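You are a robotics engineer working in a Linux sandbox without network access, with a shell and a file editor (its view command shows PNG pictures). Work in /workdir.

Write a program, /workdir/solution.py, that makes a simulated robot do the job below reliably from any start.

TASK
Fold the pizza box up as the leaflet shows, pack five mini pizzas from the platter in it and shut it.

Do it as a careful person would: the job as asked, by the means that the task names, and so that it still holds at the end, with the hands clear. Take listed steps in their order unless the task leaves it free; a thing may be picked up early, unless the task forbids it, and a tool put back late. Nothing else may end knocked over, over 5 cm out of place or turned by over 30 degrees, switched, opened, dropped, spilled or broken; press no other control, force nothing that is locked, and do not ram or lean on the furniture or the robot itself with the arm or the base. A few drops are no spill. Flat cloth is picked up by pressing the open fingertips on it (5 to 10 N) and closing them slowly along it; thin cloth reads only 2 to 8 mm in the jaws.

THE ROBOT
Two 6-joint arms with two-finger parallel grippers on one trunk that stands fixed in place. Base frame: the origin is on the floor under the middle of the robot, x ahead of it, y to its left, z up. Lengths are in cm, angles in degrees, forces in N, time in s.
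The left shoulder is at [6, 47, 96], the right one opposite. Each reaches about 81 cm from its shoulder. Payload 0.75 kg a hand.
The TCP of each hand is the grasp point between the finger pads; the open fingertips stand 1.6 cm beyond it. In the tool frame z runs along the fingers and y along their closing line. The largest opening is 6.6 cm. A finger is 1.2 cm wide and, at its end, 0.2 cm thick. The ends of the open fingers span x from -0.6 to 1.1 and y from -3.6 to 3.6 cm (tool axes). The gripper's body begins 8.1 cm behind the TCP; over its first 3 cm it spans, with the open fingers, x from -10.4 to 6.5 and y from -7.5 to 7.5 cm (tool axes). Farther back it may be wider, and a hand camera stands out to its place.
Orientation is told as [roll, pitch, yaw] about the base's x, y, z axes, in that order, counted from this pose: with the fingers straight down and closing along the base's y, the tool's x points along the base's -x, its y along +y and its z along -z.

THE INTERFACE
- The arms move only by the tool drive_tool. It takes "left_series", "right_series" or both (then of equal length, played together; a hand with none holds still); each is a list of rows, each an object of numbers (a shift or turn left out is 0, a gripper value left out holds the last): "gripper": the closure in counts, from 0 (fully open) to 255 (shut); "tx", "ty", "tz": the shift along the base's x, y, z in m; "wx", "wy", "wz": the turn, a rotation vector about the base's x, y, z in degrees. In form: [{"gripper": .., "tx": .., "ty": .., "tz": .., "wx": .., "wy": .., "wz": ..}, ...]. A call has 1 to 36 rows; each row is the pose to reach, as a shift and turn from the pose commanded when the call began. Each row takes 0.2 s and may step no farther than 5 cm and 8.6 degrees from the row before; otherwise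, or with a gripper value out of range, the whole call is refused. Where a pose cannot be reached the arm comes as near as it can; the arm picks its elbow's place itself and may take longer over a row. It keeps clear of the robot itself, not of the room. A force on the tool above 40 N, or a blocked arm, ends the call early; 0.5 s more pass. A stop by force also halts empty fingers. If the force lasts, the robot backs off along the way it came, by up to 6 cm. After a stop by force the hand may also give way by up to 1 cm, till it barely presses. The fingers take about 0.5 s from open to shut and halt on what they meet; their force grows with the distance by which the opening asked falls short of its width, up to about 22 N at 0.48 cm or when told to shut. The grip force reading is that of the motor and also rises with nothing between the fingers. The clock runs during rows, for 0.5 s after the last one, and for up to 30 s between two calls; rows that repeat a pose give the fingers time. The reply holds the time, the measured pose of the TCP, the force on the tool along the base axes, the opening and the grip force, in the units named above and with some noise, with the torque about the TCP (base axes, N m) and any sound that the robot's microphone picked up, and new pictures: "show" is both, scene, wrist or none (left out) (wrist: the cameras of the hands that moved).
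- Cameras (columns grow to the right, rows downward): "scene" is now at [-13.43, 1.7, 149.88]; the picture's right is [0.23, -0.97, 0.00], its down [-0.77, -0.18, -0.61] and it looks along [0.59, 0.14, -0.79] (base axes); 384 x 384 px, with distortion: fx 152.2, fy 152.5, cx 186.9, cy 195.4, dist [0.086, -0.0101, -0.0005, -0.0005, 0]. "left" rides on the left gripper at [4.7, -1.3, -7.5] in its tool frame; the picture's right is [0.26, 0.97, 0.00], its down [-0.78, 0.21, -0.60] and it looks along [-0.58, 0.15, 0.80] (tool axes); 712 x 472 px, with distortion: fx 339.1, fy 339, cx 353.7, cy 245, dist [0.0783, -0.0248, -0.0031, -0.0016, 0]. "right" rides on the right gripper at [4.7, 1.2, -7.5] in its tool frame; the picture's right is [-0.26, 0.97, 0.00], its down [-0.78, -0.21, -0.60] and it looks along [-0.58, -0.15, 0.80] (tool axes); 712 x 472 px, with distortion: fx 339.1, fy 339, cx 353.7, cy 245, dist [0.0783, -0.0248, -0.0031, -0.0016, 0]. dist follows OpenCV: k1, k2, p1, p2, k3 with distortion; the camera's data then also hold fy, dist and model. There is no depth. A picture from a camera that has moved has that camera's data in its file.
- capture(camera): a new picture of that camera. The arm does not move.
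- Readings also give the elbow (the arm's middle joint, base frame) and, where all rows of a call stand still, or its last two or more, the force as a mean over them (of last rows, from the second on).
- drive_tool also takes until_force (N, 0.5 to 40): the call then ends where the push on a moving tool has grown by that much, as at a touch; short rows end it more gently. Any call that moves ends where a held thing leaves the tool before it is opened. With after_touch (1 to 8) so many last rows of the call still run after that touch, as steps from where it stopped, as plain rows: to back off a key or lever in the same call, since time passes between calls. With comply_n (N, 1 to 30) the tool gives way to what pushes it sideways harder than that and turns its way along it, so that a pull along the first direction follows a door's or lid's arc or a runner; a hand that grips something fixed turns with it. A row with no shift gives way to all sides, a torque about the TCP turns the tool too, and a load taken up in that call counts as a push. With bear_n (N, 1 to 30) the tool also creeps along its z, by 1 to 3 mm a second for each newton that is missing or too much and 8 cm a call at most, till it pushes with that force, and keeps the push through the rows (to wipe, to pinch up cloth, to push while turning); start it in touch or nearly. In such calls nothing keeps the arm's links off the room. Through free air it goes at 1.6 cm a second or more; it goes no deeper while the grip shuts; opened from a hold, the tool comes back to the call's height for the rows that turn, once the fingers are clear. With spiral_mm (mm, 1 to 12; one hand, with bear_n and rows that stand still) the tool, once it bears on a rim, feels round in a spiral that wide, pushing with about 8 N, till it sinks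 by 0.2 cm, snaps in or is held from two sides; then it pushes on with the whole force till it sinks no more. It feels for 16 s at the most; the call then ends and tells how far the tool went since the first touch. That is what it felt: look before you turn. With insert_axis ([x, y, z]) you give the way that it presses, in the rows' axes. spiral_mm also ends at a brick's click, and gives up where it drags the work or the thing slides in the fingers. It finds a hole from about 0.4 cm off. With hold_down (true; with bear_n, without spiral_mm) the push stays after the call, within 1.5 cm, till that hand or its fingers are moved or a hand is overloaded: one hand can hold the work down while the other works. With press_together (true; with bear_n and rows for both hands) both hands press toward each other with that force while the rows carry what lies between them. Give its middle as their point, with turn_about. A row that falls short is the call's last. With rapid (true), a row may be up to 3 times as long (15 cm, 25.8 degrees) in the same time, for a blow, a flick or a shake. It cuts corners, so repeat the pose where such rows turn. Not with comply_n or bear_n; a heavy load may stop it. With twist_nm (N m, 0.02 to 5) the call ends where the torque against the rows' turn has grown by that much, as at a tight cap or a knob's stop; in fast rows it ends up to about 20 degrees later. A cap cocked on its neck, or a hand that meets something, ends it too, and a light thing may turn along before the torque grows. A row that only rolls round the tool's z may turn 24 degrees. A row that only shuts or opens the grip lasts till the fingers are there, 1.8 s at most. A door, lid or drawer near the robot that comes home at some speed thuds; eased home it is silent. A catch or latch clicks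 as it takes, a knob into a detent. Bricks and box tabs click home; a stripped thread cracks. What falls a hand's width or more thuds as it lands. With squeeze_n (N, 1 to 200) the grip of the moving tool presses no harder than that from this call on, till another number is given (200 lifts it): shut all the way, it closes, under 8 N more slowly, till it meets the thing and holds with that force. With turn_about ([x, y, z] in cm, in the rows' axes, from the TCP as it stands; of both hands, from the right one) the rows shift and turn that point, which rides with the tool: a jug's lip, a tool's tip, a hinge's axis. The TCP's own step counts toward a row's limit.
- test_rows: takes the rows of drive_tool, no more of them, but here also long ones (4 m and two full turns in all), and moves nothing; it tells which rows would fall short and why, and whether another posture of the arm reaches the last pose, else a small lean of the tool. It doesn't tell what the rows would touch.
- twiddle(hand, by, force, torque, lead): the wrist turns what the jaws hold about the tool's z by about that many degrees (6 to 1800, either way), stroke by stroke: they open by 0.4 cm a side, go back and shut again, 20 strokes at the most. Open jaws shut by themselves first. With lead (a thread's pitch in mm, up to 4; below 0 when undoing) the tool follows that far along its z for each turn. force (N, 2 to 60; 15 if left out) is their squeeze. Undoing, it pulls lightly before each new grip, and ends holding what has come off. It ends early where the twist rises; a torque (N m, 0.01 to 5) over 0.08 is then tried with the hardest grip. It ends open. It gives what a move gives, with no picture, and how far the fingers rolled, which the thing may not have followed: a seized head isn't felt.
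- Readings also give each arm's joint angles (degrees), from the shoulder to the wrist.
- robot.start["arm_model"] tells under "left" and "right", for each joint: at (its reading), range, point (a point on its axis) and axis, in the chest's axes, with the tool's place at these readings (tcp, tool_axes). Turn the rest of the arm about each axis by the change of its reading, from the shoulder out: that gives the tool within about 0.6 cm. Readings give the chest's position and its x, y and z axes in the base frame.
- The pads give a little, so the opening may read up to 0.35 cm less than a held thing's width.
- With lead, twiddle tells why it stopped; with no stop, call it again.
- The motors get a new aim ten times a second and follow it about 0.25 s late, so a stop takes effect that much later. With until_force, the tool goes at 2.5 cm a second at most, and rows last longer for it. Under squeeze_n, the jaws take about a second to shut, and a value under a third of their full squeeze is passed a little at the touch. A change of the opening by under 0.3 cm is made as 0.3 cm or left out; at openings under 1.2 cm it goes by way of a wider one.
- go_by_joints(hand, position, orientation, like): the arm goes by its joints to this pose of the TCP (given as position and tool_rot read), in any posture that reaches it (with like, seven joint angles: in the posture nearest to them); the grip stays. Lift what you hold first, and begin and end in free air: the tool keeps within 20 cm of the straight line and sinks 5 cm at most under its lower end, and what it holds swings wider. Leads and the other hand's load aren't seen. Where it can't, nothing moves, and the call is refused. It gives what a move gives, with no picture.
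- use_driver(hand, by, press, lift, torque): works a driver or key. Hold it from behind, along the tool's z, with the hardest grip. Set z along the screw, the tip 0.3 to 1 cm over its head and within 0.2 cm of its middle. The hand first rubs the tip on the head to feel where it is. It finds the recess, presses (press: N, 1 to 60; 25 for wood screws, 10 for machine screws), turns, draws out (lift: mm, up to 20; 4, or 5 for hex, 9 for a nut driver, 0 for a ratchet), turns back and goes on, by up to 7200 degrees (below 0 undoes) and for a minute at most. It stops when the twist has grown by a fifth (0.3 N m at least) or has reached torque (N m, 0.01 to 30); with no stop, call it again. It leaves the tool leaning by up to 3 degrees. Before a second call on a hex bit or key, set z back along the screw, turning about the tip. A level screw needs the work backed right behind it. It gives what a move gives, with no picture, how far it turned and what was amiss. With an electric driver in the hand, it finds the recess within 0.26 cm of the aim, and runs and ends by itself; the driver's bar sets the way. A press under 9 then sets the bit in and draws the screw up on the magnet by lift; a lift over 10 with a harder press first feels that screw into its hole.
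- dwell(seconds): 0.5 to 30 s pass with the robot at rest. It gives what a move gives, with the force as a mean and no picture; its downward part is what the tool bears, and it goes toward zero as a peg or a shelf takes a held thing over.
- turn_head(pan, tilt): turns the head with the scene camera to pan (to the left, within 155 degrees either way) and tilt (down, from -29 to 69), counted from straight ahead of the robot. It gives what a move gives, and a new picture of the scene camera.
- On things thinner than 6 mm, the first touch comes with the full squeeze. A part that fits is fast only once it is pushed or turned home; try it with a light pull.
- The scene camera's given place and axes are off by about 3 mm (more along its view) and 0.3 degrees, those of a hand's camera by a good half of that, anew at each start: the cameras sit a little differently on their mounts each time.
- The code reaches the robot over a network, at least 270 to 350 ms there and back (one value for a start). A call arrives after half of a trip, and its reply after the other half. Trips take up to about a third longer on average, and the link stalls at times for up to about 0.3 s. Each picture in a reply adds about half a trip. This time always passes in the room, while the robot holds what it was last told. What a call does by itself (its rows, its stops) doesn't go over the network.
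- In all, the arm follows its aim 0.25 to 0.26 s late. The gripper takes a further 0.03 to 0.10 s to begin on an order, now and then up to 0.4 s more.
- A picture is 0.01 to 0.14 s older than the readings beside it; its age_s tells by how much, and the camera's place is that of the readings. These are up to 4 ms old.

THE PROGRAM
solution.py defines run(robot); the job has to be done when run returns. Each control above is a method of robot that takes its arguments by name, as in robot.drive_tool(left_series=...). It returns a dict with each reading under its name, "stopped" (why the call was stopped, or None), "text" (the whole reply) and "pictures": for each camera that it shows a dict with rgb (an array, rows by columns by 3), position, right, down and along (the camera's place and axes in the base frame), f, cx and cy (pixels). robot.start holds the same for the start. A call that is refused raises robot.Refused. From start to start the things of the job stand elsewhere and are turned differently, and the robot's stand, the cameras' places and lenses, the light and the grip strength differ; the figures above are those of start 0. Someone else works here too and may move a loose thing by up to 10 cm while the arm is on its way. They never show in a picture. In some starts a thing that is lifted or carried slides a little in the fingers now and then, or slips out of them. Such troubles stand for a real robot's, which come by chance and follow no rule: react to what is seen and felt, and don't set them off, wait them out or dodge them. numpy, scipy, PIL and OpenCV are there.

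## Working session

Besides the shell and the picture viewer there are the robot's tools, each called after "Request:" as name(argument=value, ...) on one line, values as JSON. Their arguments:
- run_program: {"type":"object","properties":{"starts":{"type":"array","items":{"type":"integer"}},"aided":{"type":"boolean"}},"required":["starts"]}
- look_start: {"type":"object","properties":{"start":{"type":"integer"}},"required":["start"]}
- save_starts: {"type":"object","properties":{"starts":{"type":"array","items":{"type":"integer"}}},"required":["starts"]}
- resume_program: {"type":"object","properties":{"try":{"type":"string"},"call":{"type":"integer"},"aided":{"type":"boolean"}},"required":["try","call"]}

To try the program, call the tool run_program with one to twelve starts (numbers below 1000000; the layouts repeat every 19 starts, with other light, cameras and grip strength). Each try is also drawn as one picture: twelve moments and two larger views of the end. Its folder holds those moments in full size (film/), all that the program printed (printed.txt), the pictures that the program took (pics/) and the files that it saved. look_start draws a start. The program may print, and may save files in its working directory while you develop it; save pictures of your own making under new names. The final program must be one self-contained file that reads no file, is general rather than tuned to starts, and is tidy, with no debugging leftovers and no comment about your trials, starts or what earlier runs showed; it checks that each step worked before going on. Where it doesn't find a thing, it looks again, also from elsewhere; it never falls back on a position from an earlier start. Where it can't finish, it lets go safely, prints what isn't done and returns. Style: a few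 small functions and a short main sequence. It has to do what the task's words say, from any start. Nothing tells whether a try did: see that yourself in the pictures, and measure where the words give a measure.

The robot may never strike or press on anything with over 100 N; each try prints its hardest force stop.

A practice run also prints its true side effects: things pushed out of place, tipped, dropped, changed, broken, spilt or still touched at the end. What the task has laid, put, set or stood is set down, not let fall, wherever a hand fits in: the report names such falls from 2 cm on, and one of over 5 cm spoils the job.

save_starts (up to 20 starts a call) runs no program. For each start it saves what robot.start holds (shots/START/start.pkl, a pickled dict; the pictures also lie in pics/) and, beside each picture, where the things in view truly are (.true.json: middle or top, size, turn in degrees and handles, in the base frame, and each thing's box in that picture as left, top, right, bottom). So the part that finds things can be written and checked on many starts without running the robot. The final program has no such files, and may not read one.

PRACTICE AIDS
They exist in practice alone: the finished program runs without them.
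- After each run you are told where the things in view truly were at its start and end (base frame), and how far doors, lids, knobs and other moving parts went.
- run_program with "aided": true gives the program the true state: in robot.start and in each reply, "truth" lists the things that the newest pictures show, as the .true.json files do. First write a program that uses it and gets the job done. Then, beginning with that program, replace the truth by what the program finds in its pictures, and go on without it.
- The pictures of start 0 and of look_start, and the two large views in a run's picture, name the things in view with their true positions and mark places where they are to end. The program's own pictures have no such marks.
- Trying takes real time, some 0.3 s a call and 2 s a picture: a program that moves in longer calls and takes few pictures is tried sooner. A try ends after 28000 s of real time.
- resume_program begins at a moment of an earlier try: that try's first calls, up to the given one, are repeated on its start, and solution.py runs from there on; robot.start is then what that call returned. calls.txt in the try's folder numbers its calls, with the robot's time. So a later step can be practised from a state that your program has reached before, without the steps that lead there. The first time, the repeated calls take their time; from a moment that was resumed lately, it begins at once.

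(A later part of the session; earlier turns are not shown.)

```bash
cd /workdir; cat src/d_bench.py src/e_job.py
```

```text
# ---------------------------------------------------------------- the robot at the table

HEAD_AIMS = (5, 55), (-20, 58), (30, 58)
MIDDLE, PIVOT = np.array([0, 8.0, 0]), np.array([0, -12.0, 0])


class Bench:
    """Does movements, and keeps its idea of the box up to date."""

    def __init__(self, robot):
        self.robot, self.rig = robot, Rig(robot)
        self.left, self.right = self.rig.arms
        self.box, self.home, self.guesses = Box([40, 10, TABLE], 0), None, [{}]
        self.todo = {arm: [] for arm in self.rig.arms}

    def azimuth(self, arm, point):
        """The direction from a shoulder to a point, both in the box's axes."""
        return heading(point - self.box.local(arm.shoulder))

    def plan(self, arm, stages):
        p, axes, gap, _ = self.box.hand(stages[0][0][0])
        plans, row = [], (arm.solve(p, axes), gap, NO_PUSH)
        for poses, step, turn, options in stages:
            plans.append((arm.line(row, map(self.box.hand, poses), step, turn), options))
            row = plans[-1][0][-1]
        return plans

    def begin(self, arm, movements):
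        """Fly to the start of the first of these movements that the arm can follow to its end."""
        self.finish(arm)
        for stages in movements:
            try:
                self.todo[arm] = self.plan(arm, stages)
            except Trouble:
                continue
            return self.rig.fly(arm, *self.todo[arm][0][0][0][:2])
        raise Trouble("out of the %s hand's reach" % arm.name)

    def go_on(self, arm, count=1):
        """Play the next stages of the arm's movement."""
        for _ in range(count):
            plan, options = self.todo[arm].pop(0)
            reply = self.rig.play(arm, plan, **options)
        return reply

    def finish(self, arm):
        return self.go_on(arm, len(self.todo[arm])) if self.todo[arm] else None

    def do(self, arm, movements):
        self.begin(arm, movements)
        return self.finish(arm)

    def hold(self, arm, v, force, tilt):
        """Hold the base down with one hand, until that hand is given something else to do."""
        point = np.array([0, v, CARD])
        if not self.todo[arm]:
            self.begin(arm, (pressing(point, pointing(self.azimuth(arm, point) + 10 * arm.sign, tilt + more), force) for more in (0, 5, 10, 15)))
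            self.go_on(arm)

    def park(self, *arms):
        for arm in arms:
            self.finish(arm)
            q = arm.solve(np.array([30, -32 * arm.sign, 102]), DOWN)
            if np.abs(q - arm.goal).max() > 0.1 or arm.adrift:
                self.rig.fly(arm, q, OPEN)

    def let_go(self):
        """Give up the present movements: open both hands and lift them straight up."""
        for arm in self.rig.arms:
            self.todo[arm], (p, axes) = [], arm.pose(arm.goal)
            lifts = [0.3] * 4 + list(steps(0.3, max(TABLE + 15 - p[2], 1), 3))
            for count in range(len(lifts), 0, -1):
                try:
                    plan = arm.line((arm.goal, OPEN, NO_PUSH), [(p + UP * h, axes, OPEN, NO_PUSH) for h in lifts[:count]], 1.5)
                    self.rig.play(arm, plan, squeeze_n=200)
                    break
                except Trouble:
                    continue

    def photograph(self, arm, poses):
        """A picture of the hand camera from the first of these poses that the arm reaches."""
        return self.do(arm, ([stage(p, show='wrist')] for p in poses))['pictures'][arm.name]

    def view(self, arm, target, distance, tilt=20, swing=0):
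        """A view of a point of the box, just ahead of the fingertips."""
        azimuth = self.azimuth(arm, target) + swing
        picture = self.photograph(arm, (pose(target, pointing(azimuth, tilt + more), [-2, 0, distance], OPEN) for more in (0, 10, 20, -10)))
        return View(picture, *arm.camera(picture, arm.q))

    def overview(self, attempt=0):
        """A view of the whole table from the head."""
        pan, tilt = HEAD_AIMS[attempt % len(HEAD_AIMS)]
        picture = self.robot.turn_head(pan=pan, tilt=tilt)['pictures']['scene']
        return View(picture, *camera_of(picture))

    def expect(self, *guesses):
        """Note how creases may be after the next movement: each guess gives for some a likely, lowest and highest angle."""
        self.guesses = guesses

    def guessed(self, guess):
        return self.box.but(angles={name: likely for name, (likely, _, _) in guess.items()})

    def look(self, arm, target, distance=18, tilt=20):
        """Measure the box's place, and the creases that may have moved, with a hand camera."""
        for farther, swing in ((0, 0), (6, -20 * arm.sign), (4, 20 * arm.sign)):
            view = self.view(arm, np.array(target, float), distance + farther, tilt, swing)
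            fit = max((track(view, self.guessed(guess), {name: angles[1:] for name, angles in guess.items()}) for guess in self.guesses),
                      key=lambda fit: fit.count)
            if fit.good:
                self.box, self.guesses = fit.box, [{}]
                return view
        raise Trouble('the box is not where it was')

    def search(self, turn, within):
        """Find the box roughly with the head camera, turned and shifted by no more than this."""
        self.park(*self.rig.arms)
        for attempt in range(len(HEAD_AIMS)):
            view = self.overview(attempt)
            box = find_box(view, self.guessed(self.guesses[0]), self.box.yaw + np.arange(-turn, turn, 3), within)
            if box:
                self.box = Box(box.place, box.yaw, self.box.angles)
                return view
        raise Trouble('the box is nowhere to be seen')

    def off_home(self):
        """The shift, in the box's axes, and the turn that would bring the box to its place."""
        return flat(self.box.local(self.home.world(MIDDLE)) - MIDDLE), wrapped(self.home.yaw - self.box.yaw)

    def at_home(self, distance, angle):
        shift, turn = self.off_home()
        return np.linalg.norm(shift) <= distance and abs(turn) <= angle

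    def slide(self, shift):
        """Shift the box with a hand that presses on its base."""
        arm, other = self.rig.arms[::1 if self.box.angles['back'] < 8 else -1]
        spot = np.array([0, 1.0 if arm is self.left else -2.0, 0])
        azimuth = self.azimuth(arm, spot + shift / 2)
        self.park(other)
        self.do(arm, (dragging([spot, spot + shift * 1.15], pointing(azimuth, tilt)) for tilt in (12, 20, 28, 35)))
        self.box = self.box.but(self.box.axes @ shift)
        self.look(arm, spot, 22)

    def swing(self, turn):
        """Turn the box by shoving the edge of a wing sideways."""
        side = np.sign(turn)
        edge = np.array([side * (9.6 + 3.95 * max(cos_sin(self.box.angles['wing' + '-+'[int(side > 0)]])[0], 0)), 28, 0])
        points = [edge + ACROSS * side * 2.5] + [PIVOT + rz(np.radians(a)) @ (edge - PIVOT) for a in np.linspace(0, turn, 5)]
        azimuth = self.azimuth(self.left, np.mean(points, 0))
        self.park(self.right)
        self.do(self.left, (shoving(points, pointing(azimuth, tilt)) for tilt in (5, 15, 25)))
        self.box = self.box.but(self.box.axes @ (PIVOT - rz(np.radians(turn)) @ PIVOT), turn)
        self.look(self.left, MIDDLE, 22)

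    def nudge_home(self, angle):
        shift, turn = self.off_home()
        return self.swing(np.clip(turn, -16, 16)) if abs(turn) > angle and np.linalg.norm(shift) < 6 else self.slide(shift)

    def move_box(self, home, distance, angle):
        """Give the box a new place and bring it there."""
        self.home = home
        self.insist('slide the box into place', lambda: self.at_home(distance, angle), lambda _: self.nudge_home(angle), 10, False)

    def insist(self, aim, done, action, tries=4, at_home=True):
        """Repeat an action till it has had its effect. A box that has strayed is slid back first; after trouble it is sought anew."""
        for attempt in range(tries):
            if done():
                return
            try:
                if at_home and not self.at_home(3, 9):
                    self.move_box(self.home, 1.2, 4)
                    self.park(*self.rig.arms)
                action(attempt)
            except Trouble as trouble:
                print('Trying again to %s: %s' % (aim, trouble))
                self.let_go()
                self.search(45, 16)
                self.look(self.left, MIDDLE / 2, 24)
                self.park(self.left)
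        if not done():
            raise Trouble('could not ' + aim)


# ---------------------------------------------------------------- getting ready

SHOTS = (0, 14, 19, 15, 0), (6, 8, 14, 10, 60), (-6, 6, 14, 20, -50), (3, 2, 9, 35, 15), (2, 10, 12, 5, 110), (-3, 10, 16, 25, -20)
WORK_X, PACK_X = 41.5, 39.5
TURNING_PLACE = np.array([29.0, 48.0])


def take_shots(bench, arm):
    """Pictures of the flat blank with the wrist in many postures."""
    shots, end = [], np.sign(bench.box.local(arm.shoulder)[1])
    for u, v, height, tilt, roll in SHOTS:
        point = np.array([u, v * end, height])
        axes = (pointing(bench.azimuth(arm, point), tilt + more, -roll * arm.sign) for more in (0, 10, 20, 30))
        picture = bench.photograph(arm, (pose(point, a, np.zeros(3), OPEN) for a in axes))
        shots.append((arm, arm.q, picture))
        arm.learn_softness()
    bench.park(arm)
    return shots


def fit_arms(arms, sights, box):
    """Set the arms' errors so that all sights of the box agree; gives the box and each sight's misfit."""
    def placed(x):
        return Box(box.place + x[:3], box.yaw + x[3])

    def misfits(x):
        moved = placed(x)
        for arm, error in zip(arms, x[4:].reshape(len(arms), -1)):
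            arm.error = error
        for arm, q, picture, fit in sights:
            axes, eye = arm.camera(picture, q)
            turn = rotvec(box.axes @ moved.axes.T @ axes @ fit.view.axes.T)
            spread = fit.covariance[:6, :6] + np.diag([np.radians(0.08)] * 3 + [0.04] * 3) ** 2
            yield np.linalg.solve(np.linalg.cholesky(spread), np.r_[turn, box.world(moved.local(eye)) - fit.view.eye] - fit.nudge)

    size = np.r_[2, 2, 0.4, 6, np.tile(ERROR_SIZE, len(arms))]
    best = least_squares(lambda x: np.concatenate([*misfits(x), x / size]), np.zeros(len(size)), loss='soft_l1', f_scale=2.5,
                         x_scale=size, max_nfev=25).x
    return placed(best), np.sqrt(np.mean(np.square(list(misfits(best))), 1))


def calibrate(bench, arms):
    """Learn how far the hands truly are from their readings, with the blank as a target."""
    for _ in range(3):
        shots = [shot for arm in arms for shot in take_shots(bench, arm)]
        for camera, reaches in (((4, 1.5), (50, 30, 16, 8, 5, 4)), ((2, 1), (24, 12, 6, 4))):
            sights = [(arm, q, picture, Fit(View(picture, *arm.camera(picture, q)), bench.box, camera, (0.001, 0.001), {}, reaches))
                      for arm, q, picture in shots]
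            sights = [sight for sight in sights if sight[3].count >= 30]
            bench.box, misfit = fit_arms(arms, sights, bench.box) if sights else (bench.box, [])
        if all(sum(sight[0] is arm and miss < 2 for sight, miss in zip(sights, misfit)) >= 5 for arm in arms):
            return
        bench.search(45, 16)
    raise Trouble('could not get a steady sight of the blank')


def free_place(view, box, x, front, first_y):
    """A square pose of the box, as near to the right hand as the platter allows; front is how far its end reaches."""
    cells = np.dstack([GRID, np.full(GRID.shape[:2], box.place[2])])[card_map(view) > 0]
    others = cells[~covers(box, view.eye, cells, 2.5)]
    for y in np.arange(first_y, first_y + 12):
        ahead = others - [x, y, 0]
        if np.sum((np.abs(ahead[:, 0]) < 12) & (ahead[:, 1] > -front - 3) & (ahead[:, 1] < 0)) < 6:
            break
    return Box([x, y, box.place[2]], 0, box.angles)


def lay_out(bench):
    """Find the blank and lay it where both hands can work on it."""
    view = bench.search(180, 60)
    goal = free_place(view, bench.box, WORK_X, 20.2, 6)
    calibrate(bench, bench.rig.arms)
    bench.move_box(goal, 1, 3)
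    bench.park(bench.left)
# ---------------------------------------------------------------- the job

SIDES = {'-': -1, '+': 1}
SPOTS = [(3.9, 4.8), (-3.9, 4.8), (0, 0.1), (3.9, -4.6), (-3.9, -4.6)]
PIZZAS, PIZZA_HEIGHT, PLATTER_HEIGHT = 5, 1.55, 1.2
ROLLED = {'front': 90, 'top': 80, 'inner': 99, 'side-': 90, 'side+': 90, 'front ear-': 90, 'front ear+': 90}
SPRUNG = {'front': (52, 20, 80), 'top': (57, 10, 80), 'side-': (74, 60, 92), 'side+': (74, 60, 92), 'inner': (32, 0, 50),
          'front ear-': (74, 50, 100), 'front ear+': (74, 50, 100)}


def leans(best):
    return best + np.array([0, 8, -8, 16, -16, 24, 32])


def middle_of(bench, name):
    return bench.box.point(name, flat(OUTLINES[NAMES.index(name)].mean(0)))


def curl(bench, arm, name, least, top, lean, crease=None):
    """Curl a flap, again and again, till it rests at least so far up."""
    crease = crease or name

    def once(_):
        angle = bench.box.angles[crease]
        reached = curl_path(FLAPS[name][2], max(angle, 0), top)[1][-1][2]
        bench.expect({crease: (spring_back(reached if angle > 5 else 28), angle - 6, spring_back(reached) + 20)})
        bench.do(arm, (curling(name, angle, top, lean) for lean in leans(lean)))
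        bench.look(arm, flap(name)[0])

    bench.insist('fold the ' + name, lambda: bench.box.angles[crease] >= least, once, 4 + least // 20)


def raise_sides(bench):
    def push_over(name, lean, attempt):
        angle = bench.box.angles[name]
        bench.hold(bench.right, -7, 24, 38)
        bench.expect({name: (73, angle - 4, 95)})
        bench.do(bench.left, (stroking(name, angle, 153 + 3 * attempt, lean) for lean in leans(lean)))
        bench.box = bench.box.but(angles={ear + name[-1]: -7 for ear in ('front ear', 'back ear')})
        bench.look(bench.left, flap(name)[0])

    curl(bench, bench.right, 'inner', 5, 60, 5, 'top')
    bench.park(bench.right)
    for name, lean in (('side-', 10), ('side+', 20)):
        curl(bench, bench.left, name, 6, 40, lean)
    for name, lean in (('side-', 20), ('side+', 25)):
        bench.insist('raise the ' + name, lambda: bench.box.angles[name] >= 66, lambda attempt: push_over(name, lean, attempt))


def tuck_ears(bench):
    def tuck(arm, holder, name, end, top, lean):
        angle, wall, side = bench.box.angles[name], bench.box.angles['side' + name[-1]], SIDES[name[-1]]
        bench.hold(*holder)
        bench.expect({name: (spring_back(top), angle - 6, 110)})
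        bench.do(arm, (tucking_ear(side, end, wall, angle, top, lean) for lean in leans(lean)))
        bench.look(arm, (side * 7, end * 7, 2), 16, 12)

    for name, lean in (('back ear+', 20), ('back ear-', 10)):
        bench.insist('tuck the ' + name, lambda: bench.box.angles[name] >= 86,
                     lambda _: tuck(bench.left, (bench.right, -7, 20, 38), name, 1, 178, lean))
    bench.park(bench.left, bench.right)
    for name, lean in (('front ear-', 15), ('front ear+', 30)):
        bench.insist('tuck the ' + name, lambda: bench.box.angles[name] >= 62,
                     lambda attempt: tuck(bench.right, (bench.left, 5, 18, 30), name, -1, 145 + 8 * attempt, lean))


def raise_front(bench):
    def push_over(_):
        bench.hold(bench.left, 5, 18, 30)
        edge = bench.box.point('inner', [0, -20.2, 0]) - flap('front')[0]
        bench.expect({'front': (40, bench.box.angles['front'] - 4, 70)})
        bench.do(bench.right, (stroking('front', heading([-edge[1], edge[2]]), 90, lean, 20, 4, 0.5) for lean in leans(5)))
        bench.look(bench.right, (0, -12, 2))

    bench.insist('raise the front wall', lambda: bench.box.angles['front'] >= 25, push_over)


def roll_front(bench):
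    """Roll the inner wall over the front ears. The left hand holds first one side upright, then the other, so that their ears get caught."""
    def clamp(side):
        bench.begin(bench.left, (clamping(side, lean) for lean in leans(25)))
        bench.go_on(bench.left)

    def roll(_):
        angles, bench.rig.heard = bench.box.angles, ''
        bench.expect(SPRUNG)
        clamp(1)
        bench.begin(bench.right, (rolling(angles['front'] - 3, angles['top'] + angles['inner'], lean) for lean in leans(5)))
        bench.go_on(bench.right, 2)
        clamp(-1)
        bench.finish(bench.right)
        bench.park(bench.left)
        rolled = {name: (angle, angle - 2, angle + 2) for name, angle in ROLLED.items()}
        bench.expect(*[rolled] + [SPRUNG] * ('click' not in bench.rig.heard))
        bench.look(bench.right, (0, -6, 2), 18, 12)

    bench.insist('roll the front wall', lambda: bench.box.angles['front'] > 82 and bench.box.angles['inner'] > 80, roll)
    bench.park(bench.right)


def raise_lid(bench):
    """Fold the lid's wings and flap while it still lies flat, and bring it up. The flap is left springy: that will hold the lid shut."""
    def lift(_):
        bench.hold(bench.right, -4, 15, 25)
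        angle = bench.box.angles['back']
        bench.expect({'back': (21, angle - 4, 50)})
        bench.do(bench.left, (raising_lid(angle, lean) for lean in leans(0)))
        bench.look(bench.left, (0, 20, 4), 24)

    curl(bench, bench.left, 'wing+', 88, 178, -15)
    curl(bench, bench.left, 'flap', 45, 105, 5)
    curl(bench, bench.left, 'wing-', 88, 178, 5)
    bench.insist('raise the lid', lambda: bench.box.angles['back'] >= 12, lift)
    bench.park(*bench.rig.arms)


def pizzas_in_box(bench):
    view = bench.look(bench.right, (0, 0, 0), 20, 10)
    found = [bench.box.local(p) for p in find_pizzas(view, bench.box.world([0, 0, CARD + PIZZA_HEIGHT]), 14)]
    return [p for p in found if np.abs(p[:2]).max() < 8.5]


def free_spot(packed):
    """The next place in the box with room for a pizza and the fingers."""
    def room(spot):
        return min([0.3] + [np.linalg.norm(p[:2] - spot - [du, 0]) - need for p in packed for du, need in ((0, 5.4), (-3.1, 3), (3.1, 3))])

    others = [(u, v) for v in np.linspace(5.2, -4.8, 21) for u in np.linspace(4.4, -4.4, 23)]
    return np.array([*max(SPOTS + others, key=room), CARD + PIZZA_HEIGHT / 2])


def next_pizza(bench):
    """The rough place, in the box's axes, of the nearest pizza that is not yet packed."""
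    middle = np.array([42, -18, bench.box.place[2] + PLATTER_HEIGHT + PIZZA_HEIGHT])
    for attempt in range(5):
        if attempt == 1:
            bench.park(bench.right)
        view = bench.overview(attempt) if attempt < 3 else bench.view(bench.right, np.array([0, -20.0 * (attempt - 2), 0]), 30, 5)
        found = [p for p in map(bench.box.local, find_pizzas(view, middle, 36)) if np.abs(p[:2]).max() > 11]
        if found:
            return min(found, key=np.linalg.norm) - UP * PIZZA_HEIGHT / 2
    raise Trouble('no more pizzas to be seen')


def close_sight(bench, source, movements):
    """Hover over a pizza and see where its middle truly is: on the platter, or lower down on the table."""
    arm = bench.right
    bench.begin(arm, movements)
    hover, bench.todo[arm] = bench.todo[arm][0][0][:1], []
    picture = bench.rig.play(arm, hover, show='wrist')['pictures'][arm.name]
    view, rough = View(picture, *arm.camera(picture, arm.q)), bench.box.world(source)
    for place in sorted(find_pizzas(view, rough + UP * PIZZA_HEIGHT / 2, 12), key=lambda p: np.linalg.norm(p - rough))[:1]:
        ring = place[:2] + 3.6 * np.array([[cos_sin(a) for a in range(0, 360, 10)]])
        tan, _, clear = view.from_above(view.layers, bench.box.place[2] + PLATTER_HEIGHT, ring)[0].T
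        top = bench.box.place[2] + PIZZA_HEIGHT + PLATTER_HEIGHT * (np.median(tan[clear > 0.5]) > view.grey + 0.06)
        place = view.eye + (place - view.eye) * (top - view.eye[2]) / (place[2] - view.eye[2])
        exact = sauce_centre(view, place)
        return bench.box.local(place if exact is None else exact) - UP * PIZZA_HEIGHT / 2, exact is not None
    return next_pizza(bench), False


def pack_one(bench, target):
    def movements():
        for tilt in (10, 15, 20, 25, 30, 35):
            yield moving_pizza(source, pointing(bench.azimuth(arm, source) + 20, tilt), target, pointing(82, tilt))

    arm, source = bench.right, next_pizza(bench)
    for _ in range(5):
        aimed, (source, exact) = source, close_sight(bench, source, movements())
        if exact and np.linalg.norm(source - aimed) < 1.5:
            break
    else:
        raise Trouble('no clear sight of a pizza')
    bench.begin(arm, movements())
    for count in (2, 1):
        bench.go_on(arm, count)
        if arm.width < 3.5:
            print('The pizza is not in the fingers.')
            return bench.let_go()
    bench.finish(arm)


def pack(bench):
    def one_more(_):
        pack_one(bench, free_spot(packed))
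        packed[:] = pizzas_in_box(bench)

    bench.move_box(free_place(bench.overview(), bench.box, PACK_X, 10.5, -1), 1.5, 14)
    packed = pizzas_in_box(bench)
    bench.insist('pack all the pizzas', lambda: len(packed) >= PIZZAS, one_more, 12, False)


def shut(bench):
    left, right = bench.rig.arms

    def lid_guess(back, lid):
        return {'back': (back, back - 8, back + 8), 'lid': (lid, lid - 12, lid + 12)}

    def once(_):
        angles = bench.box.angles
        bench.begin(right, (pressing(np.array([0, -9.9, WALL]), pointing(85 - more, 42), 10, FORWARD * 10 + UP * 4) for more in (0, 10, 20)))
        bench.go_on(right)
        bench.expect(lid_guess(88, 70), lid_guess(50, 40), lid_guess(21, 0))
        bench.begin(left, (swinging_lid(angles['back'], angles['lid'], azimuth) for azimuth in (-75, -65, -55)))
        bench.go_on(left)
        bench.finish(right)
        bench.go_on(left)
        bench.look(right, (0, -10, 4), 16, 40)
        angles = bench.box.angles
        bench.expect(lid_guess(88, 92), lid_guess(54, 57), lid_guess(70, 70))
        bench.begin(right, (tucking_flap(angles['back'] + angles['lid'], angles['flap'], lean) for lean in leans(3)))
        bench.go_on(right)
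        bench.begin(left, (backing(azimuth) for azimuth in (-80, -65)))
        bench.go_on(left)
        bench.do(right, (pressing(np.array([0, -7, WALL]), pointing(70, tilt), 5) for tilt in (30, 36)))
        bench.park(left)
        bench.box = bench.box.but(angles={'flap': 86})
        bench.look(right, (0, -6, 4), 20, 35)
        if not is_shut():
            bench.box = bench.box.but(angles={'flap': 55})

    def is_shut():
        return bench.box.angles['back'] + bench.box.angles['lid'] > 174

    bench.insist('shut the lid', is_shut, once, 4, False)


STEPS = lay_out, raise_sides, tuck_ears, raise_front, roll_front, raise_lid, pack, shut


def run(robot):
    bench = Bench(robot)
    for number, step in enumerate(STEPS):
        try:
            step(bench)
        except (Trouble, robot.Refused) as trouble:
            print('Stopped: %s. Not done: %s.' % (trouble, ', '.join(s.__name__.replace('_', ' ') for s in STEPS[number:])))
            bench.let_go()
            break
    bench.park(*bench.rig.arms)
```

```bash
cd /workdir; cat src/b_see.py
```

```text
# ---------------------------------------------------------------- the box

CARD = 0.3
TABLE = 74.0


def mirrored(points):
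    return points + [(-u, v) for u, v in points[::-1]]


def make_panels():
    """name: (parent, a point of the crease, direction from the crease outward, outline), all in the flat blank."""
    panels = {
        'base': (None, (0, 0), (0, 0), mirrored([(9.65, -10.16), (9.65, 10.16)])),
        'front': ('base', (0, -10.16), (0, -1), mirrored([(9.75, -14.96), (9.75, -10.16)])),
        'top': ('front', (0, -14.96), (0, -1), mirrored([(9.3, -15.64), (9.3, -14.96)])),
        'inner': ('top', (0, -15.64), (0, -1), mirrored([(9.2, -20.2), (9.3, -15.64)])),
        'back': ('base', (0, 10.16), (0, 1), mirrored([(9.65, 10.16), (9.65, 14.96)])),
        'lid': ('back', (0, 14.96), (0, 1), mirrored([(9.2, 14.96), (9.2, 34.3)])),
        'flap': ('lid', (0, 34.3), (0, 1), mirrored([(8.75, 34.3), (7.6, 38.4)]))}
    for s, k in ((-1, '-'), (1, '+')):
        for name, parent, crease, out, outline in (
                ('side', 'base', (9.65, 0), (1, 0), [(9.65, -9.83), (14.45, -9.83), (14.45, 9.83), (9.65, 9.83)]),
                ('front ear', 'side' + k, (0, -9.83), (0, -1), [(9.95, -15.75), (13.1, -15.75), (14.3, -13.95), (14.3, -9.83), (9.95, -9.83)]),
                ('back ear', 'side' + k, (0, 9.83), (0, 1), [(9.95, 9.83), (14.3, 9.83), (14.3, 13.5), (13.2, 15.35), (9.95, 15.35)]),
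                ('wing', 'lid', (9.2, 26), (1, 0), [(9.2, 15.5), (10.4, 15.85), (11.5, 16.8), (12.4, 18.2), (13.15, 20.1), (13.15, 32.3), (9.2, 33.7)])):
            panels[name + k] = (parent, (s * crease[0], crease[1]), (s * out[0], out[1]), [(s * u, v) for u, v in outline[::s]])
    return panels


PANELS = make_panels()
NAMES = list(PANELS)
OUTLINES = [np.array(panel[3], float) for panel in PANELS.values()]
EDGES = [np.roll(outline, -1, 0) - outline for outline in OUTLINES]
OUTWARD = [np.c_[e[:, 1], -e[:, 0]] / np.linalg.norm(e, axis=1, keepdims=True) for e in EDGES]


def make_samples():
    """Points on the panels' outlines and on the two slots: panel, u, v, outward u, outward v, is a slot."""
    samples = [(0, s * u, -9.55, 0, 1, 1) for s in (-1, 1) for u in np.linspace(3.8, 6.8, 8)]
    for i in range(len(NAMES)):
        for corner, edge, out in zip(OUTLINES[i], EDGES[i], OUTWARD[i]):
            count = max(1, round(np.linalg.norm(edge) / 0.6))
            samples += [(i, *(corner + edge * (k + 0.5) / count), *out, 0) for k in range(count)]
    return np.array(samples)


SAMPLES = make_samples()


def flat(v):
    return np.array([v[0], v[1], 0.0])


def family(names):
    """Indices of these panels and of all that hang on them."""
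    names = set(names)
    for name, panel in PANELS.items():
        if panel[0] in names:
            names.add(name)
    return [NAMES.index(name) for name in names]


class Box:
    """Where the box is and how far each crease is folded."""

    def __init__(self, place, yaw, angles=None):
        self.place, self.yaw = np.array(place, float), wrapped(yaw)
        self.angles = dict(dict.fromkeys(NAMES[1:], 0.0), **(angles or {}))
        self.axes = rz(np.radians(yaw))

    def but(self, shift=(0, 0), turn=0.0, angles=None):
        return Box(self.place + flat(shift), self.yaw + turn, {**self.angles, **(angles or {})})

    def world(self, p):
        return self.place + np.asarray(p, float) @ self.axes.T

    def local(self, p):
        return (p - self.place) @ self.axes

    def hand(self, pose):
        """A hand's pose (TCP, axes, gap, push) taken from the box's axes to the base frame."""
        p, axes, gap, push = pose
        return self.world(p), self.axes @ axes, gap, self.axes @ push

    def frames(self):
        """For each panel, the turn and shift that take points of the flat blank to the base frame."""
        turns, shifts = [self.axes], [self.place + UP * CARD / 2]
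        for name, (parent, crease, out, _) in list(PANELS.items())[1:]:
            (c, s), e, h, i = cos_sin(self.angles[name]), flat(out), flat(crease), NAMES.index(parent)
            fold = np.eye(3) + (c - 1) * (np.outer(e, e) + np.outer(UP, UP)) + s * (np.outer(UP, e) - np.outer(e, UP))
            turns.append(turns[i] @ fold)
            shifts.append(shifts[i] + turns[i] @ (h - fold @ h))
        return np.array(turns), np.array(shifts)

    def point(self, name, p):
        """A point of a panel, given as in the flat blank, in the box's own axes."""
        return self.local(carry(self.frames(), [NAMES.index(name)], [p])[0])


def carry(frames, panels, points):
    return np.einsum('nij,nj->ni', frames[0][panels], points) + frames[1][panels]


def first_hit(frames, eye, points):
    """The nearest panel on each ray from eye through a point (or -1), and the share of the way to the point."""
    nearest, which = np.full(len(points), np.inf), np.full(len(points), -1)
    for i, (turn, shift) in enumerate(zip(*frames)):
        start, ray = (eye - shift) @ turn, (points - eye) @ turn
        share = -start[2] / np.where(np.abs(ray[:, 2]) < 1e-9, 1e-9, ray[:, 2])
        outside = (start[:2] + share[:, None] * ray[:, :2]) @ OUTWARD[i].T - (OUTLINES[i] * OUTWARD[i]).sum(1)
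        hit = (share > 0) & (share < nearest) & (outside.max(1) < 0.17)
        nearest[hit], which[hit] = share[hit], i
    return which, nearest


# ---------------------------------------------------------------- seeing

SILHOUETTE, OVERLAP, SLOT, CREASE = range(4)
CELL, HALF = 0.5, 90
GRID = np.stack(np.meshgrid(np.arange(-20, 100, CELL), np.arange(-80, 110, CELL), indexing='ij'), -1)


def camera_of(picture):
    u, _, v = np.linalg.svd(np.array([picture['right'], picture['down'], picture['along']]).T)
    return u @ v, np.array(picture['position'], float)


def unit(v):
    return v / (np.linalg.norm(v, axis=-1, keepdims=True) + 1e-9)


class View:
    """A picture and the pose of its camera. Its layers are tan-ness, log brightness and 'not the robot'."""

    def __init__(self, picture, axes, eye):
        self.picture, self.axes, self.eye = picture, axes, eye
        rgb = cv2.GaussianBlur(picture['rgb'].astype(np.float32), (0, 0), 0.8)
        total = rgb.sum(2) + 25
        tan, bright = (rgb[..., 0] - rgb[..., 2]) / total, np.percentile(total, 85)
        self.grey = np.percentile(tan[total > 0.7 * bright], 10)
        robot = (total < 0.45 * bright) & (tan < self.grey + 0.06) | (total < 0.17 * bright)
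        self.layers = np.dstack([tan, np.log(total), ~robot]).astype(np.float32)

    def project(self, points, nudge=np.zeros(6)):
        """Pixels of points; nudge turns and shifts the camera. Points outside its field go far off."""
        c, pic = (points - self.eye - nudge[3:]) @ rotation(nudge[:3]) @ self.axes, self.picture
        x, y = c[..., 0] / np.maximum(c[..., 2], 0.01), c[..., 1] / np.maximum(c[..., 2], 0.01)
        r2 = np.minimum(x * x + y * y, 3.0)
        k1, k2, p1, p2, k3 = pic['dist']
        gain = 1 + r2 * (k1 + r2 * (k2 + r2 * k3))
        return np.stack([pic['f'] * (x * gain + 2 * p1 * x * y + p2 * (r2 + 2 * x * x)) + pic['cx'],
                         pic['fy'] * (y * gain + 2 * p2 * x * y + p1 * (r2 + 2 * y * y)) + pic['cy']], -1)

    def from_above(self, image, height, grid=GRID):
        """The image laid on a level plane."""
        pixels = self.project(np.dstack([grid, np.full(grid.shape[:2], height)])).clip(-9, 9999).astype(np.float32)
        return cv2.remap(image, pixels[..., 0], pixels[..., 1], cv2.INTER_LINEAR)


def visible_edges(view, box, nudge=np.zeros(6)):
    """The samples of the box's outline that the view should show: their panel, point, pixel, normal and kind."""
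    frames, eye = box.frames(), view.eye + nudge[3:]
    panel, slot = SAMPLES[:, 0].astype(int), SAMPLES[:, 5] > 0
    point = np.c_[SAMPLES[:, 1:3], np.zeros(len(panel))]
    out, face = np.einsum('nij,nj->ni', frames[0][panel, :, :2], SAMPLES[:, 3:5]), frames[0][panel, :, 2]
    along, ray = np.cross(face, out), unit(carry(frames, panel, point) - eye)
    across = unit(np.cross(along, ray))
    across *= np.where((across * out).sum(1) < 0, -1, 1)[:, None]
    facing = (face * ray).sum(1)
    point[:, 2] = CARD / 2 * np.where(slot, -np.sign(facing), np.sign((across * face).sum(1)))
    place = carry(frames, panel, point)
    inside, (beyond, share), farther = first_hit(frames, eye, place - across * 0.4)[0], \
        first_hit(frames, eye, place + across * 0.45), first_hit(frames, eye, place + across * 0.9)[0]
    depth = (share - 1) * np.linalg.norm(place - eye, axis=1)
    level = (beyond >= 0) & (np.abs(depth) < 0.5) & ((frames[0][beyond, :, 2] * face).sum(1) > 0.94)
    kind = np.select([slot, level, (beyond < 0) & (farther < 0)], [SLOT, CREASE, SILHOUETTE], OVERLAP)
    pixel = view.project(place, nudge)
    normal = unit(view.project(place + along * 0.1, nudge) - pixel)[:, ::-1] * [1, -1]
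    normal *= np.sign((normal * (view.project(place + across * 0.1, nudge) - pixel)).sum(1))[:, None]
    seen = (inside == panel) & (np.abs(facing) > 0.12) & ((kind != OVERLAP) | (beyond >= 0) & (depth > -0.8))
    seen &= (pixel > 3).all(1) & (pixel < np.array(view.layers.shape[1::-1]) - 4).all(1)
    return panel[seen], point[seen], pixel[seen], normal[seen], kind[seen]


def match_edges(view, pixel, normal, kind, reach):
    """Seek each edge along its normal: how many pixels off it lies, how strong it is, and whether it is in sight."""
    span = np.arange(-reach - 8, reach + 9, dtype=np.float32)
    at = (pixel[:, None] + normal[:, None] * span[None, :, None]).astype(np.float32)
    tan, light, clear = cv2.remap(view.layers, at[..., 0], at[..., 1], cv2.INTER_LINEAR).transpose(2, 0, 1)
    middle = np.arange(8, len(span) - 8)

    def mean(layer, first, last):
        return np.mean([layer[:, middle + k] for k in range(first, last + 1)], 0)

    in_sight = np.minimum(mean(clear, -7, -3), mean(clear, 3, 7)) > 0.7
    step = (mean(tan, -3, -1) - mean(tan, 1, 3)) / 0.05 * np.clip((mean(tan, -7, -4) - mean(tan, 4, 7)) / 0.07, 0, 1)
    shade = np.abs(mean(light, -2, -1) - mean(light, 1, 2)) / 0.05
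    slit = (np.minimum(mean(tan, -8, -6), mean(tan, 6, 8)) - mean(tan, -3, 3)) / 0.02
    groove = (np.minimum(mean(light, -8, -5), mean(light, 5, 8)) - mean(light, -2, 2)) / 0.03
    score = np.choose(kind[:, None], [step, shade, slit, groove]) * in_sight
    best = np.argmax(np.minimum(score, 4 + 0.2 * score) * (1 - 0.4 * (span[middle] / (reach + 1)) ** 2), 1).clip(1, len(middle) - 2)
    a, b, c = (score[np.arange(len(best)), best + k] for k in (-1, 0, 1))
    fine = np.clip(0.5 * (a - c) / np.minimum(a - 2 * b + c, -1e-6), -0.5, 0.5)
    return span[middle][best] + fine, b * (b >= np.maximum(a, c)), in_sight[:, reach]


class Fit:
    """Lays the box on a view. The unknowns: a nudge of the camera (6), of the box (3) and of the free creases."""

    def __init__(self, view, box, camera, pose, creases, reaches, ignore=()):
        self.view, self.start, self.creases = view, box, list(creases)
        self.prior = np.r_[[np.radians(camera[0])] * 3, [camera[1]] * 3, pose[0], pose[0], pose[1], list(creases.values())]
        self.x, self.agreement, self.count = np.zeros(len(self.prior)), 0.0, 0
        self.covariance = np.diag(self.prior ** 2)
        for reach in reaches:
            self.refine(reach, family(ignore))
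        self.box, self.nudge = self.box_at(self.x), self.x[:6]

    def box_at(self, x):
        return self.start.but(x[6:8], x[8], {n: self.start.angles[n] + d for n, d in zip(self.creases, x[9:])})

    def refine(self, reach, ignore):
        edges = visible_edges(self.view, self.box_at(self.x), self.x[:6])
        kinds = [SILHOUETTE] if reach > 16 else [SILHOUETTE, SLOT] if reach > 8 else range(4)
        use = np.isin(edges[4], kinds) & ~np.isin(edges[0], ignore)
        if use.sum() < 10:
            self.agreement, self.count = 0.0, 0
            return
        panel, point, pixel, normal, kind = (e[use] for e in edges)
        off, strength, in_sight = match_edges(self.view, pixel, normal, kind, reach)

        def misses(x):
            return ((self.view.project(carry(self.box_at(x).frames(), panel, point), x[:6]) - pixel) * normal).sum(1) - off

        x0, miss0 = self.x, misses(self.x)
        slope = np.array([(misses(x0 + d) - miss0) / d.sum() for d in np.diag(self.prior * 1e-3)]).T
        trust = (strength > 1) * np.array([1, 0.4, 1, 0.4])[kind] / (2.5 + reach / 5) ** 2
        for scale in np.maximum(reach / np.array([1, 2, 4, 4, 6, 6]), 1):
            miss = miss0 + slope @ (self.x - x0)
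            weight = trust / (1 + (miss / scale) ** 2) ** 2
            self.covariance = np.linalg.inv(slope.T @ (slope * weight[:, None]) + np.diag(self.prior ** -2))
            self.x = self.x - self.covariance @ (slope.T @ (weight * miss) + self.x / self.prior ** 2)
        expected = slope[in_sight & (kind == SILHOUETTE), 6:9]
        found = slope[in_sight & (kind == SILHOUETTE) & (strength > 1) & (np.abs(miss) < 2.2), 6:9]
        self.count = len(found)
        self.agreement = np.linalg.eigvals(np.linalg.solve(expected.T @ expected + np.diag([200, 200, 8]), found.T @ found)).real.min()

    @property
    def good(self):
        """Whether enough of the outline was found, for every way in which the box could be off."""
        return self.count >= 25 and self.agreement > 0.35


def scan_crease(view, box, name, low, high, nudge):
    """The angle of one crease at which its panels' edges lie best on the picture."""
    def evidence(angle):
        panel, _, pixel, normal, kind = visible_edges(view, box.but(angles={name: angle}), nudge)
        mine = np.isin(panel, family([name])) & (kind != CREASE)
        if not mine.any():
            return 0.0
        off, strength, in_sight = match_edges(view, pixel[mine], normal[mine], kind[mine], 4)
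        found = np.clip(strength / 2, 0, 1) * np.exp(-(off / 2.5) ** 2)
        return (np.where(kind[mine] == SILHOUETTE, found - 0.4, 0.6 * found - 0.2) * in_sight).sum()

    return max(np.arange(low, high + 0.1, 2.0), key=lambda a: evidence(a) - ((a - box.angles[name]) / 30) ** 2)


def track(view, box, unsure):
    """Refit the box in a hand camera's view; unsure gives the range of each crease that may have moved."""
    loose = {name: 1.5 for name, angle in box.angles.items() if angle and name not in unsure}
    fits = [Fit(view, box, (0.1, 0.05), (1.5, 5), {}, reaches, unsure) for reaches in ((12, 6, 4), (40, 24, 12, 6, 4))]
    fit = max(fits, key=lambda f: f.count)
    box = fit.box
    for name, (low, high) in unsure.items():
        box = box.but(angles={name: scan_crease(view, box, name, low, high, fit.nudge)})
    return Fit(view, box, (0.1, 0.05), (0.5, 2), {**loose, **dict.fromkeys(unsure, 5.0)}, (6, 4, 4))


def card_map(view):
    """The table from above: 1 where it looks like card, -1 where it is bare, 0 where it is hidden."""
    tan, light, clear = view.from_above(view.layers, TABLE + CARD).transpose(2, 0, 1)
    near = (clear > 0.9) & (np.abs(GRID - [42, 5]) < [20, 50]).all(-1)
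    bare = np.percentile(tan[near & (light > np.median(light[near]) - 0.1)], 25)
    return (np.clip((tan - bare - 0.065) / 0.03, -1, 1) * (clear > 0.5)).astype(np.float32)


def shadow(box, eye, margin=0.0):
    """The box as seen from eye, on a square of grid cells round its place."""
    frames, image = box.frames(), np.zeros((2 * HALF + 1, 2 * HALF + 1), np.uint8)
    for i, outline in enumerate(OUTLINES):
        corners = carry(frames, [i] * len(outline), np.c_[outline, np.zeros(len(outline))])
        corners = eye + (corners - eye) * ((TABLE + CARD - eye[2]) / (corners[:, 2:] - eye[2]))
        cells = np.round(((corners - box.place)[:, 1::-1] / CELL + HALF) * 16).astype(np.int32)
        cv2.fillPoly(image, [cells], 1, shift=4)
    size = 2 * int(margin / CELL) + 1
    return cv2.dilate(image, cv2.getStructuringElement(cv2.MORPH_ELLIPSE, (size, size))).astype(np.float32)


def covers(box, eye, points, margin):
    """Which points of the table the box hides from eye."""
    cells = np.round((points - box.place)[:, :2] / CELL + HALF).astype(int).clip(0, 2 * HALF)
    return shadow(box, eye, margin)[cells[:, 0], cells[:, 1]] > 0


def find_box(view, box, yaws, within):
    """The pose, no farther than within from box, at which its shape fits a view of the table best; None if it fits nowhere."""
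    seen, best = card_map(view), (0.4, None)
    allowed = np.linalg.norm(GRID - box.place[:2], axis=-1) < within
    for yaw in yaws:
        turned = Box(box.place, yaw, box.angles)
        inner, outer = shadow(turned, view.eye), shadow(turned, view.eye, 2.5)
        score = cv2.filter2D(seen, -1, (inner - 1.5 * (outer - inner)) / inner.sum(), borderType=cv2.BORDER_CONSTANT) * allowed
        if score.max() > best[0]:
            best = score.max(), Box([*GRID[np.unravel_index(score.argmax(), score.shape)], box.place[2]], yaw, box.angles)
    return best[1]


def square(centre, half, cell):
    """A grid of points on a square."""
    ticks = np.arange(-round(half / cell), round(half / cell) + 1) * cell
    return np.stack(np.meshgrid(centre[0] + ticks, centre[1] + ticks, indexing='ij'), -1)


def redness(view, height, grid):
    """How red the picture is on a level plane; card, wood and the table give about 0."""
    red, green, blue = view.from_above(view.picture['rgb'].astype(np.float32), height, grid).transpose(2, 0, 1)
    return (red - 2 * green + blue) / (red + green + blue + 25)


def find_pizzas(view, centre, half):
    """The places of the pizzas in a square round centre, clearest first: red discs with a paler ring all round."""
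    grid, patch = square(centre, half, 0.25), square((0, 0), 4, 0.25)
    red, radius = redness(view, centre[2], grid), np.linalg.norm(patch, axis=-1)
    disc, ring = (radius > 0.7) & (radius < 1.9), (radius > 2.8) & (radius < 3.9)
    halves = [patch @ cos_sin(angle) > 0.5 for angle in range(0, 360, 60)]
    score = np.min([cv2.filter2D(red, -1, (disc & h) / (disc & h).sum() - (ring & h) / (ring & h).sum()) for h in halves], 0)
    peaks = (score > 0.035) & (score == cv2.dilate(score, np.ones((25, 25))))
    return [np.array([*p, centre[2]]) for p in grid[peaks][np.argsort(-score[peaks])]]


def sauce_centre(view, place):
    """The exact middle of a pizza in a close view, or None if its sauce is not seen whole."""
    grid = square(place, 3.2, 0.05)
    red = cv2.GaussianBlur(redness(view, place[2], grid), (0, 0), 1)
    sauce = (red > 0.55 * np.percentile(red, 92)) & (np.linalg.norm(grid - place[:2], axis=-1) < 2.9)
    hull = cv2.convexHull(grid[sauce].astype(np.float32))
    middle, radius = cv2.minEnclosingCircle(hull)
    return np.array([*middle, place[2]]) if 1.6 < radius < 2.5 and cv2.contourArea(hull) > 2.6 * radius ** 2 else None
```

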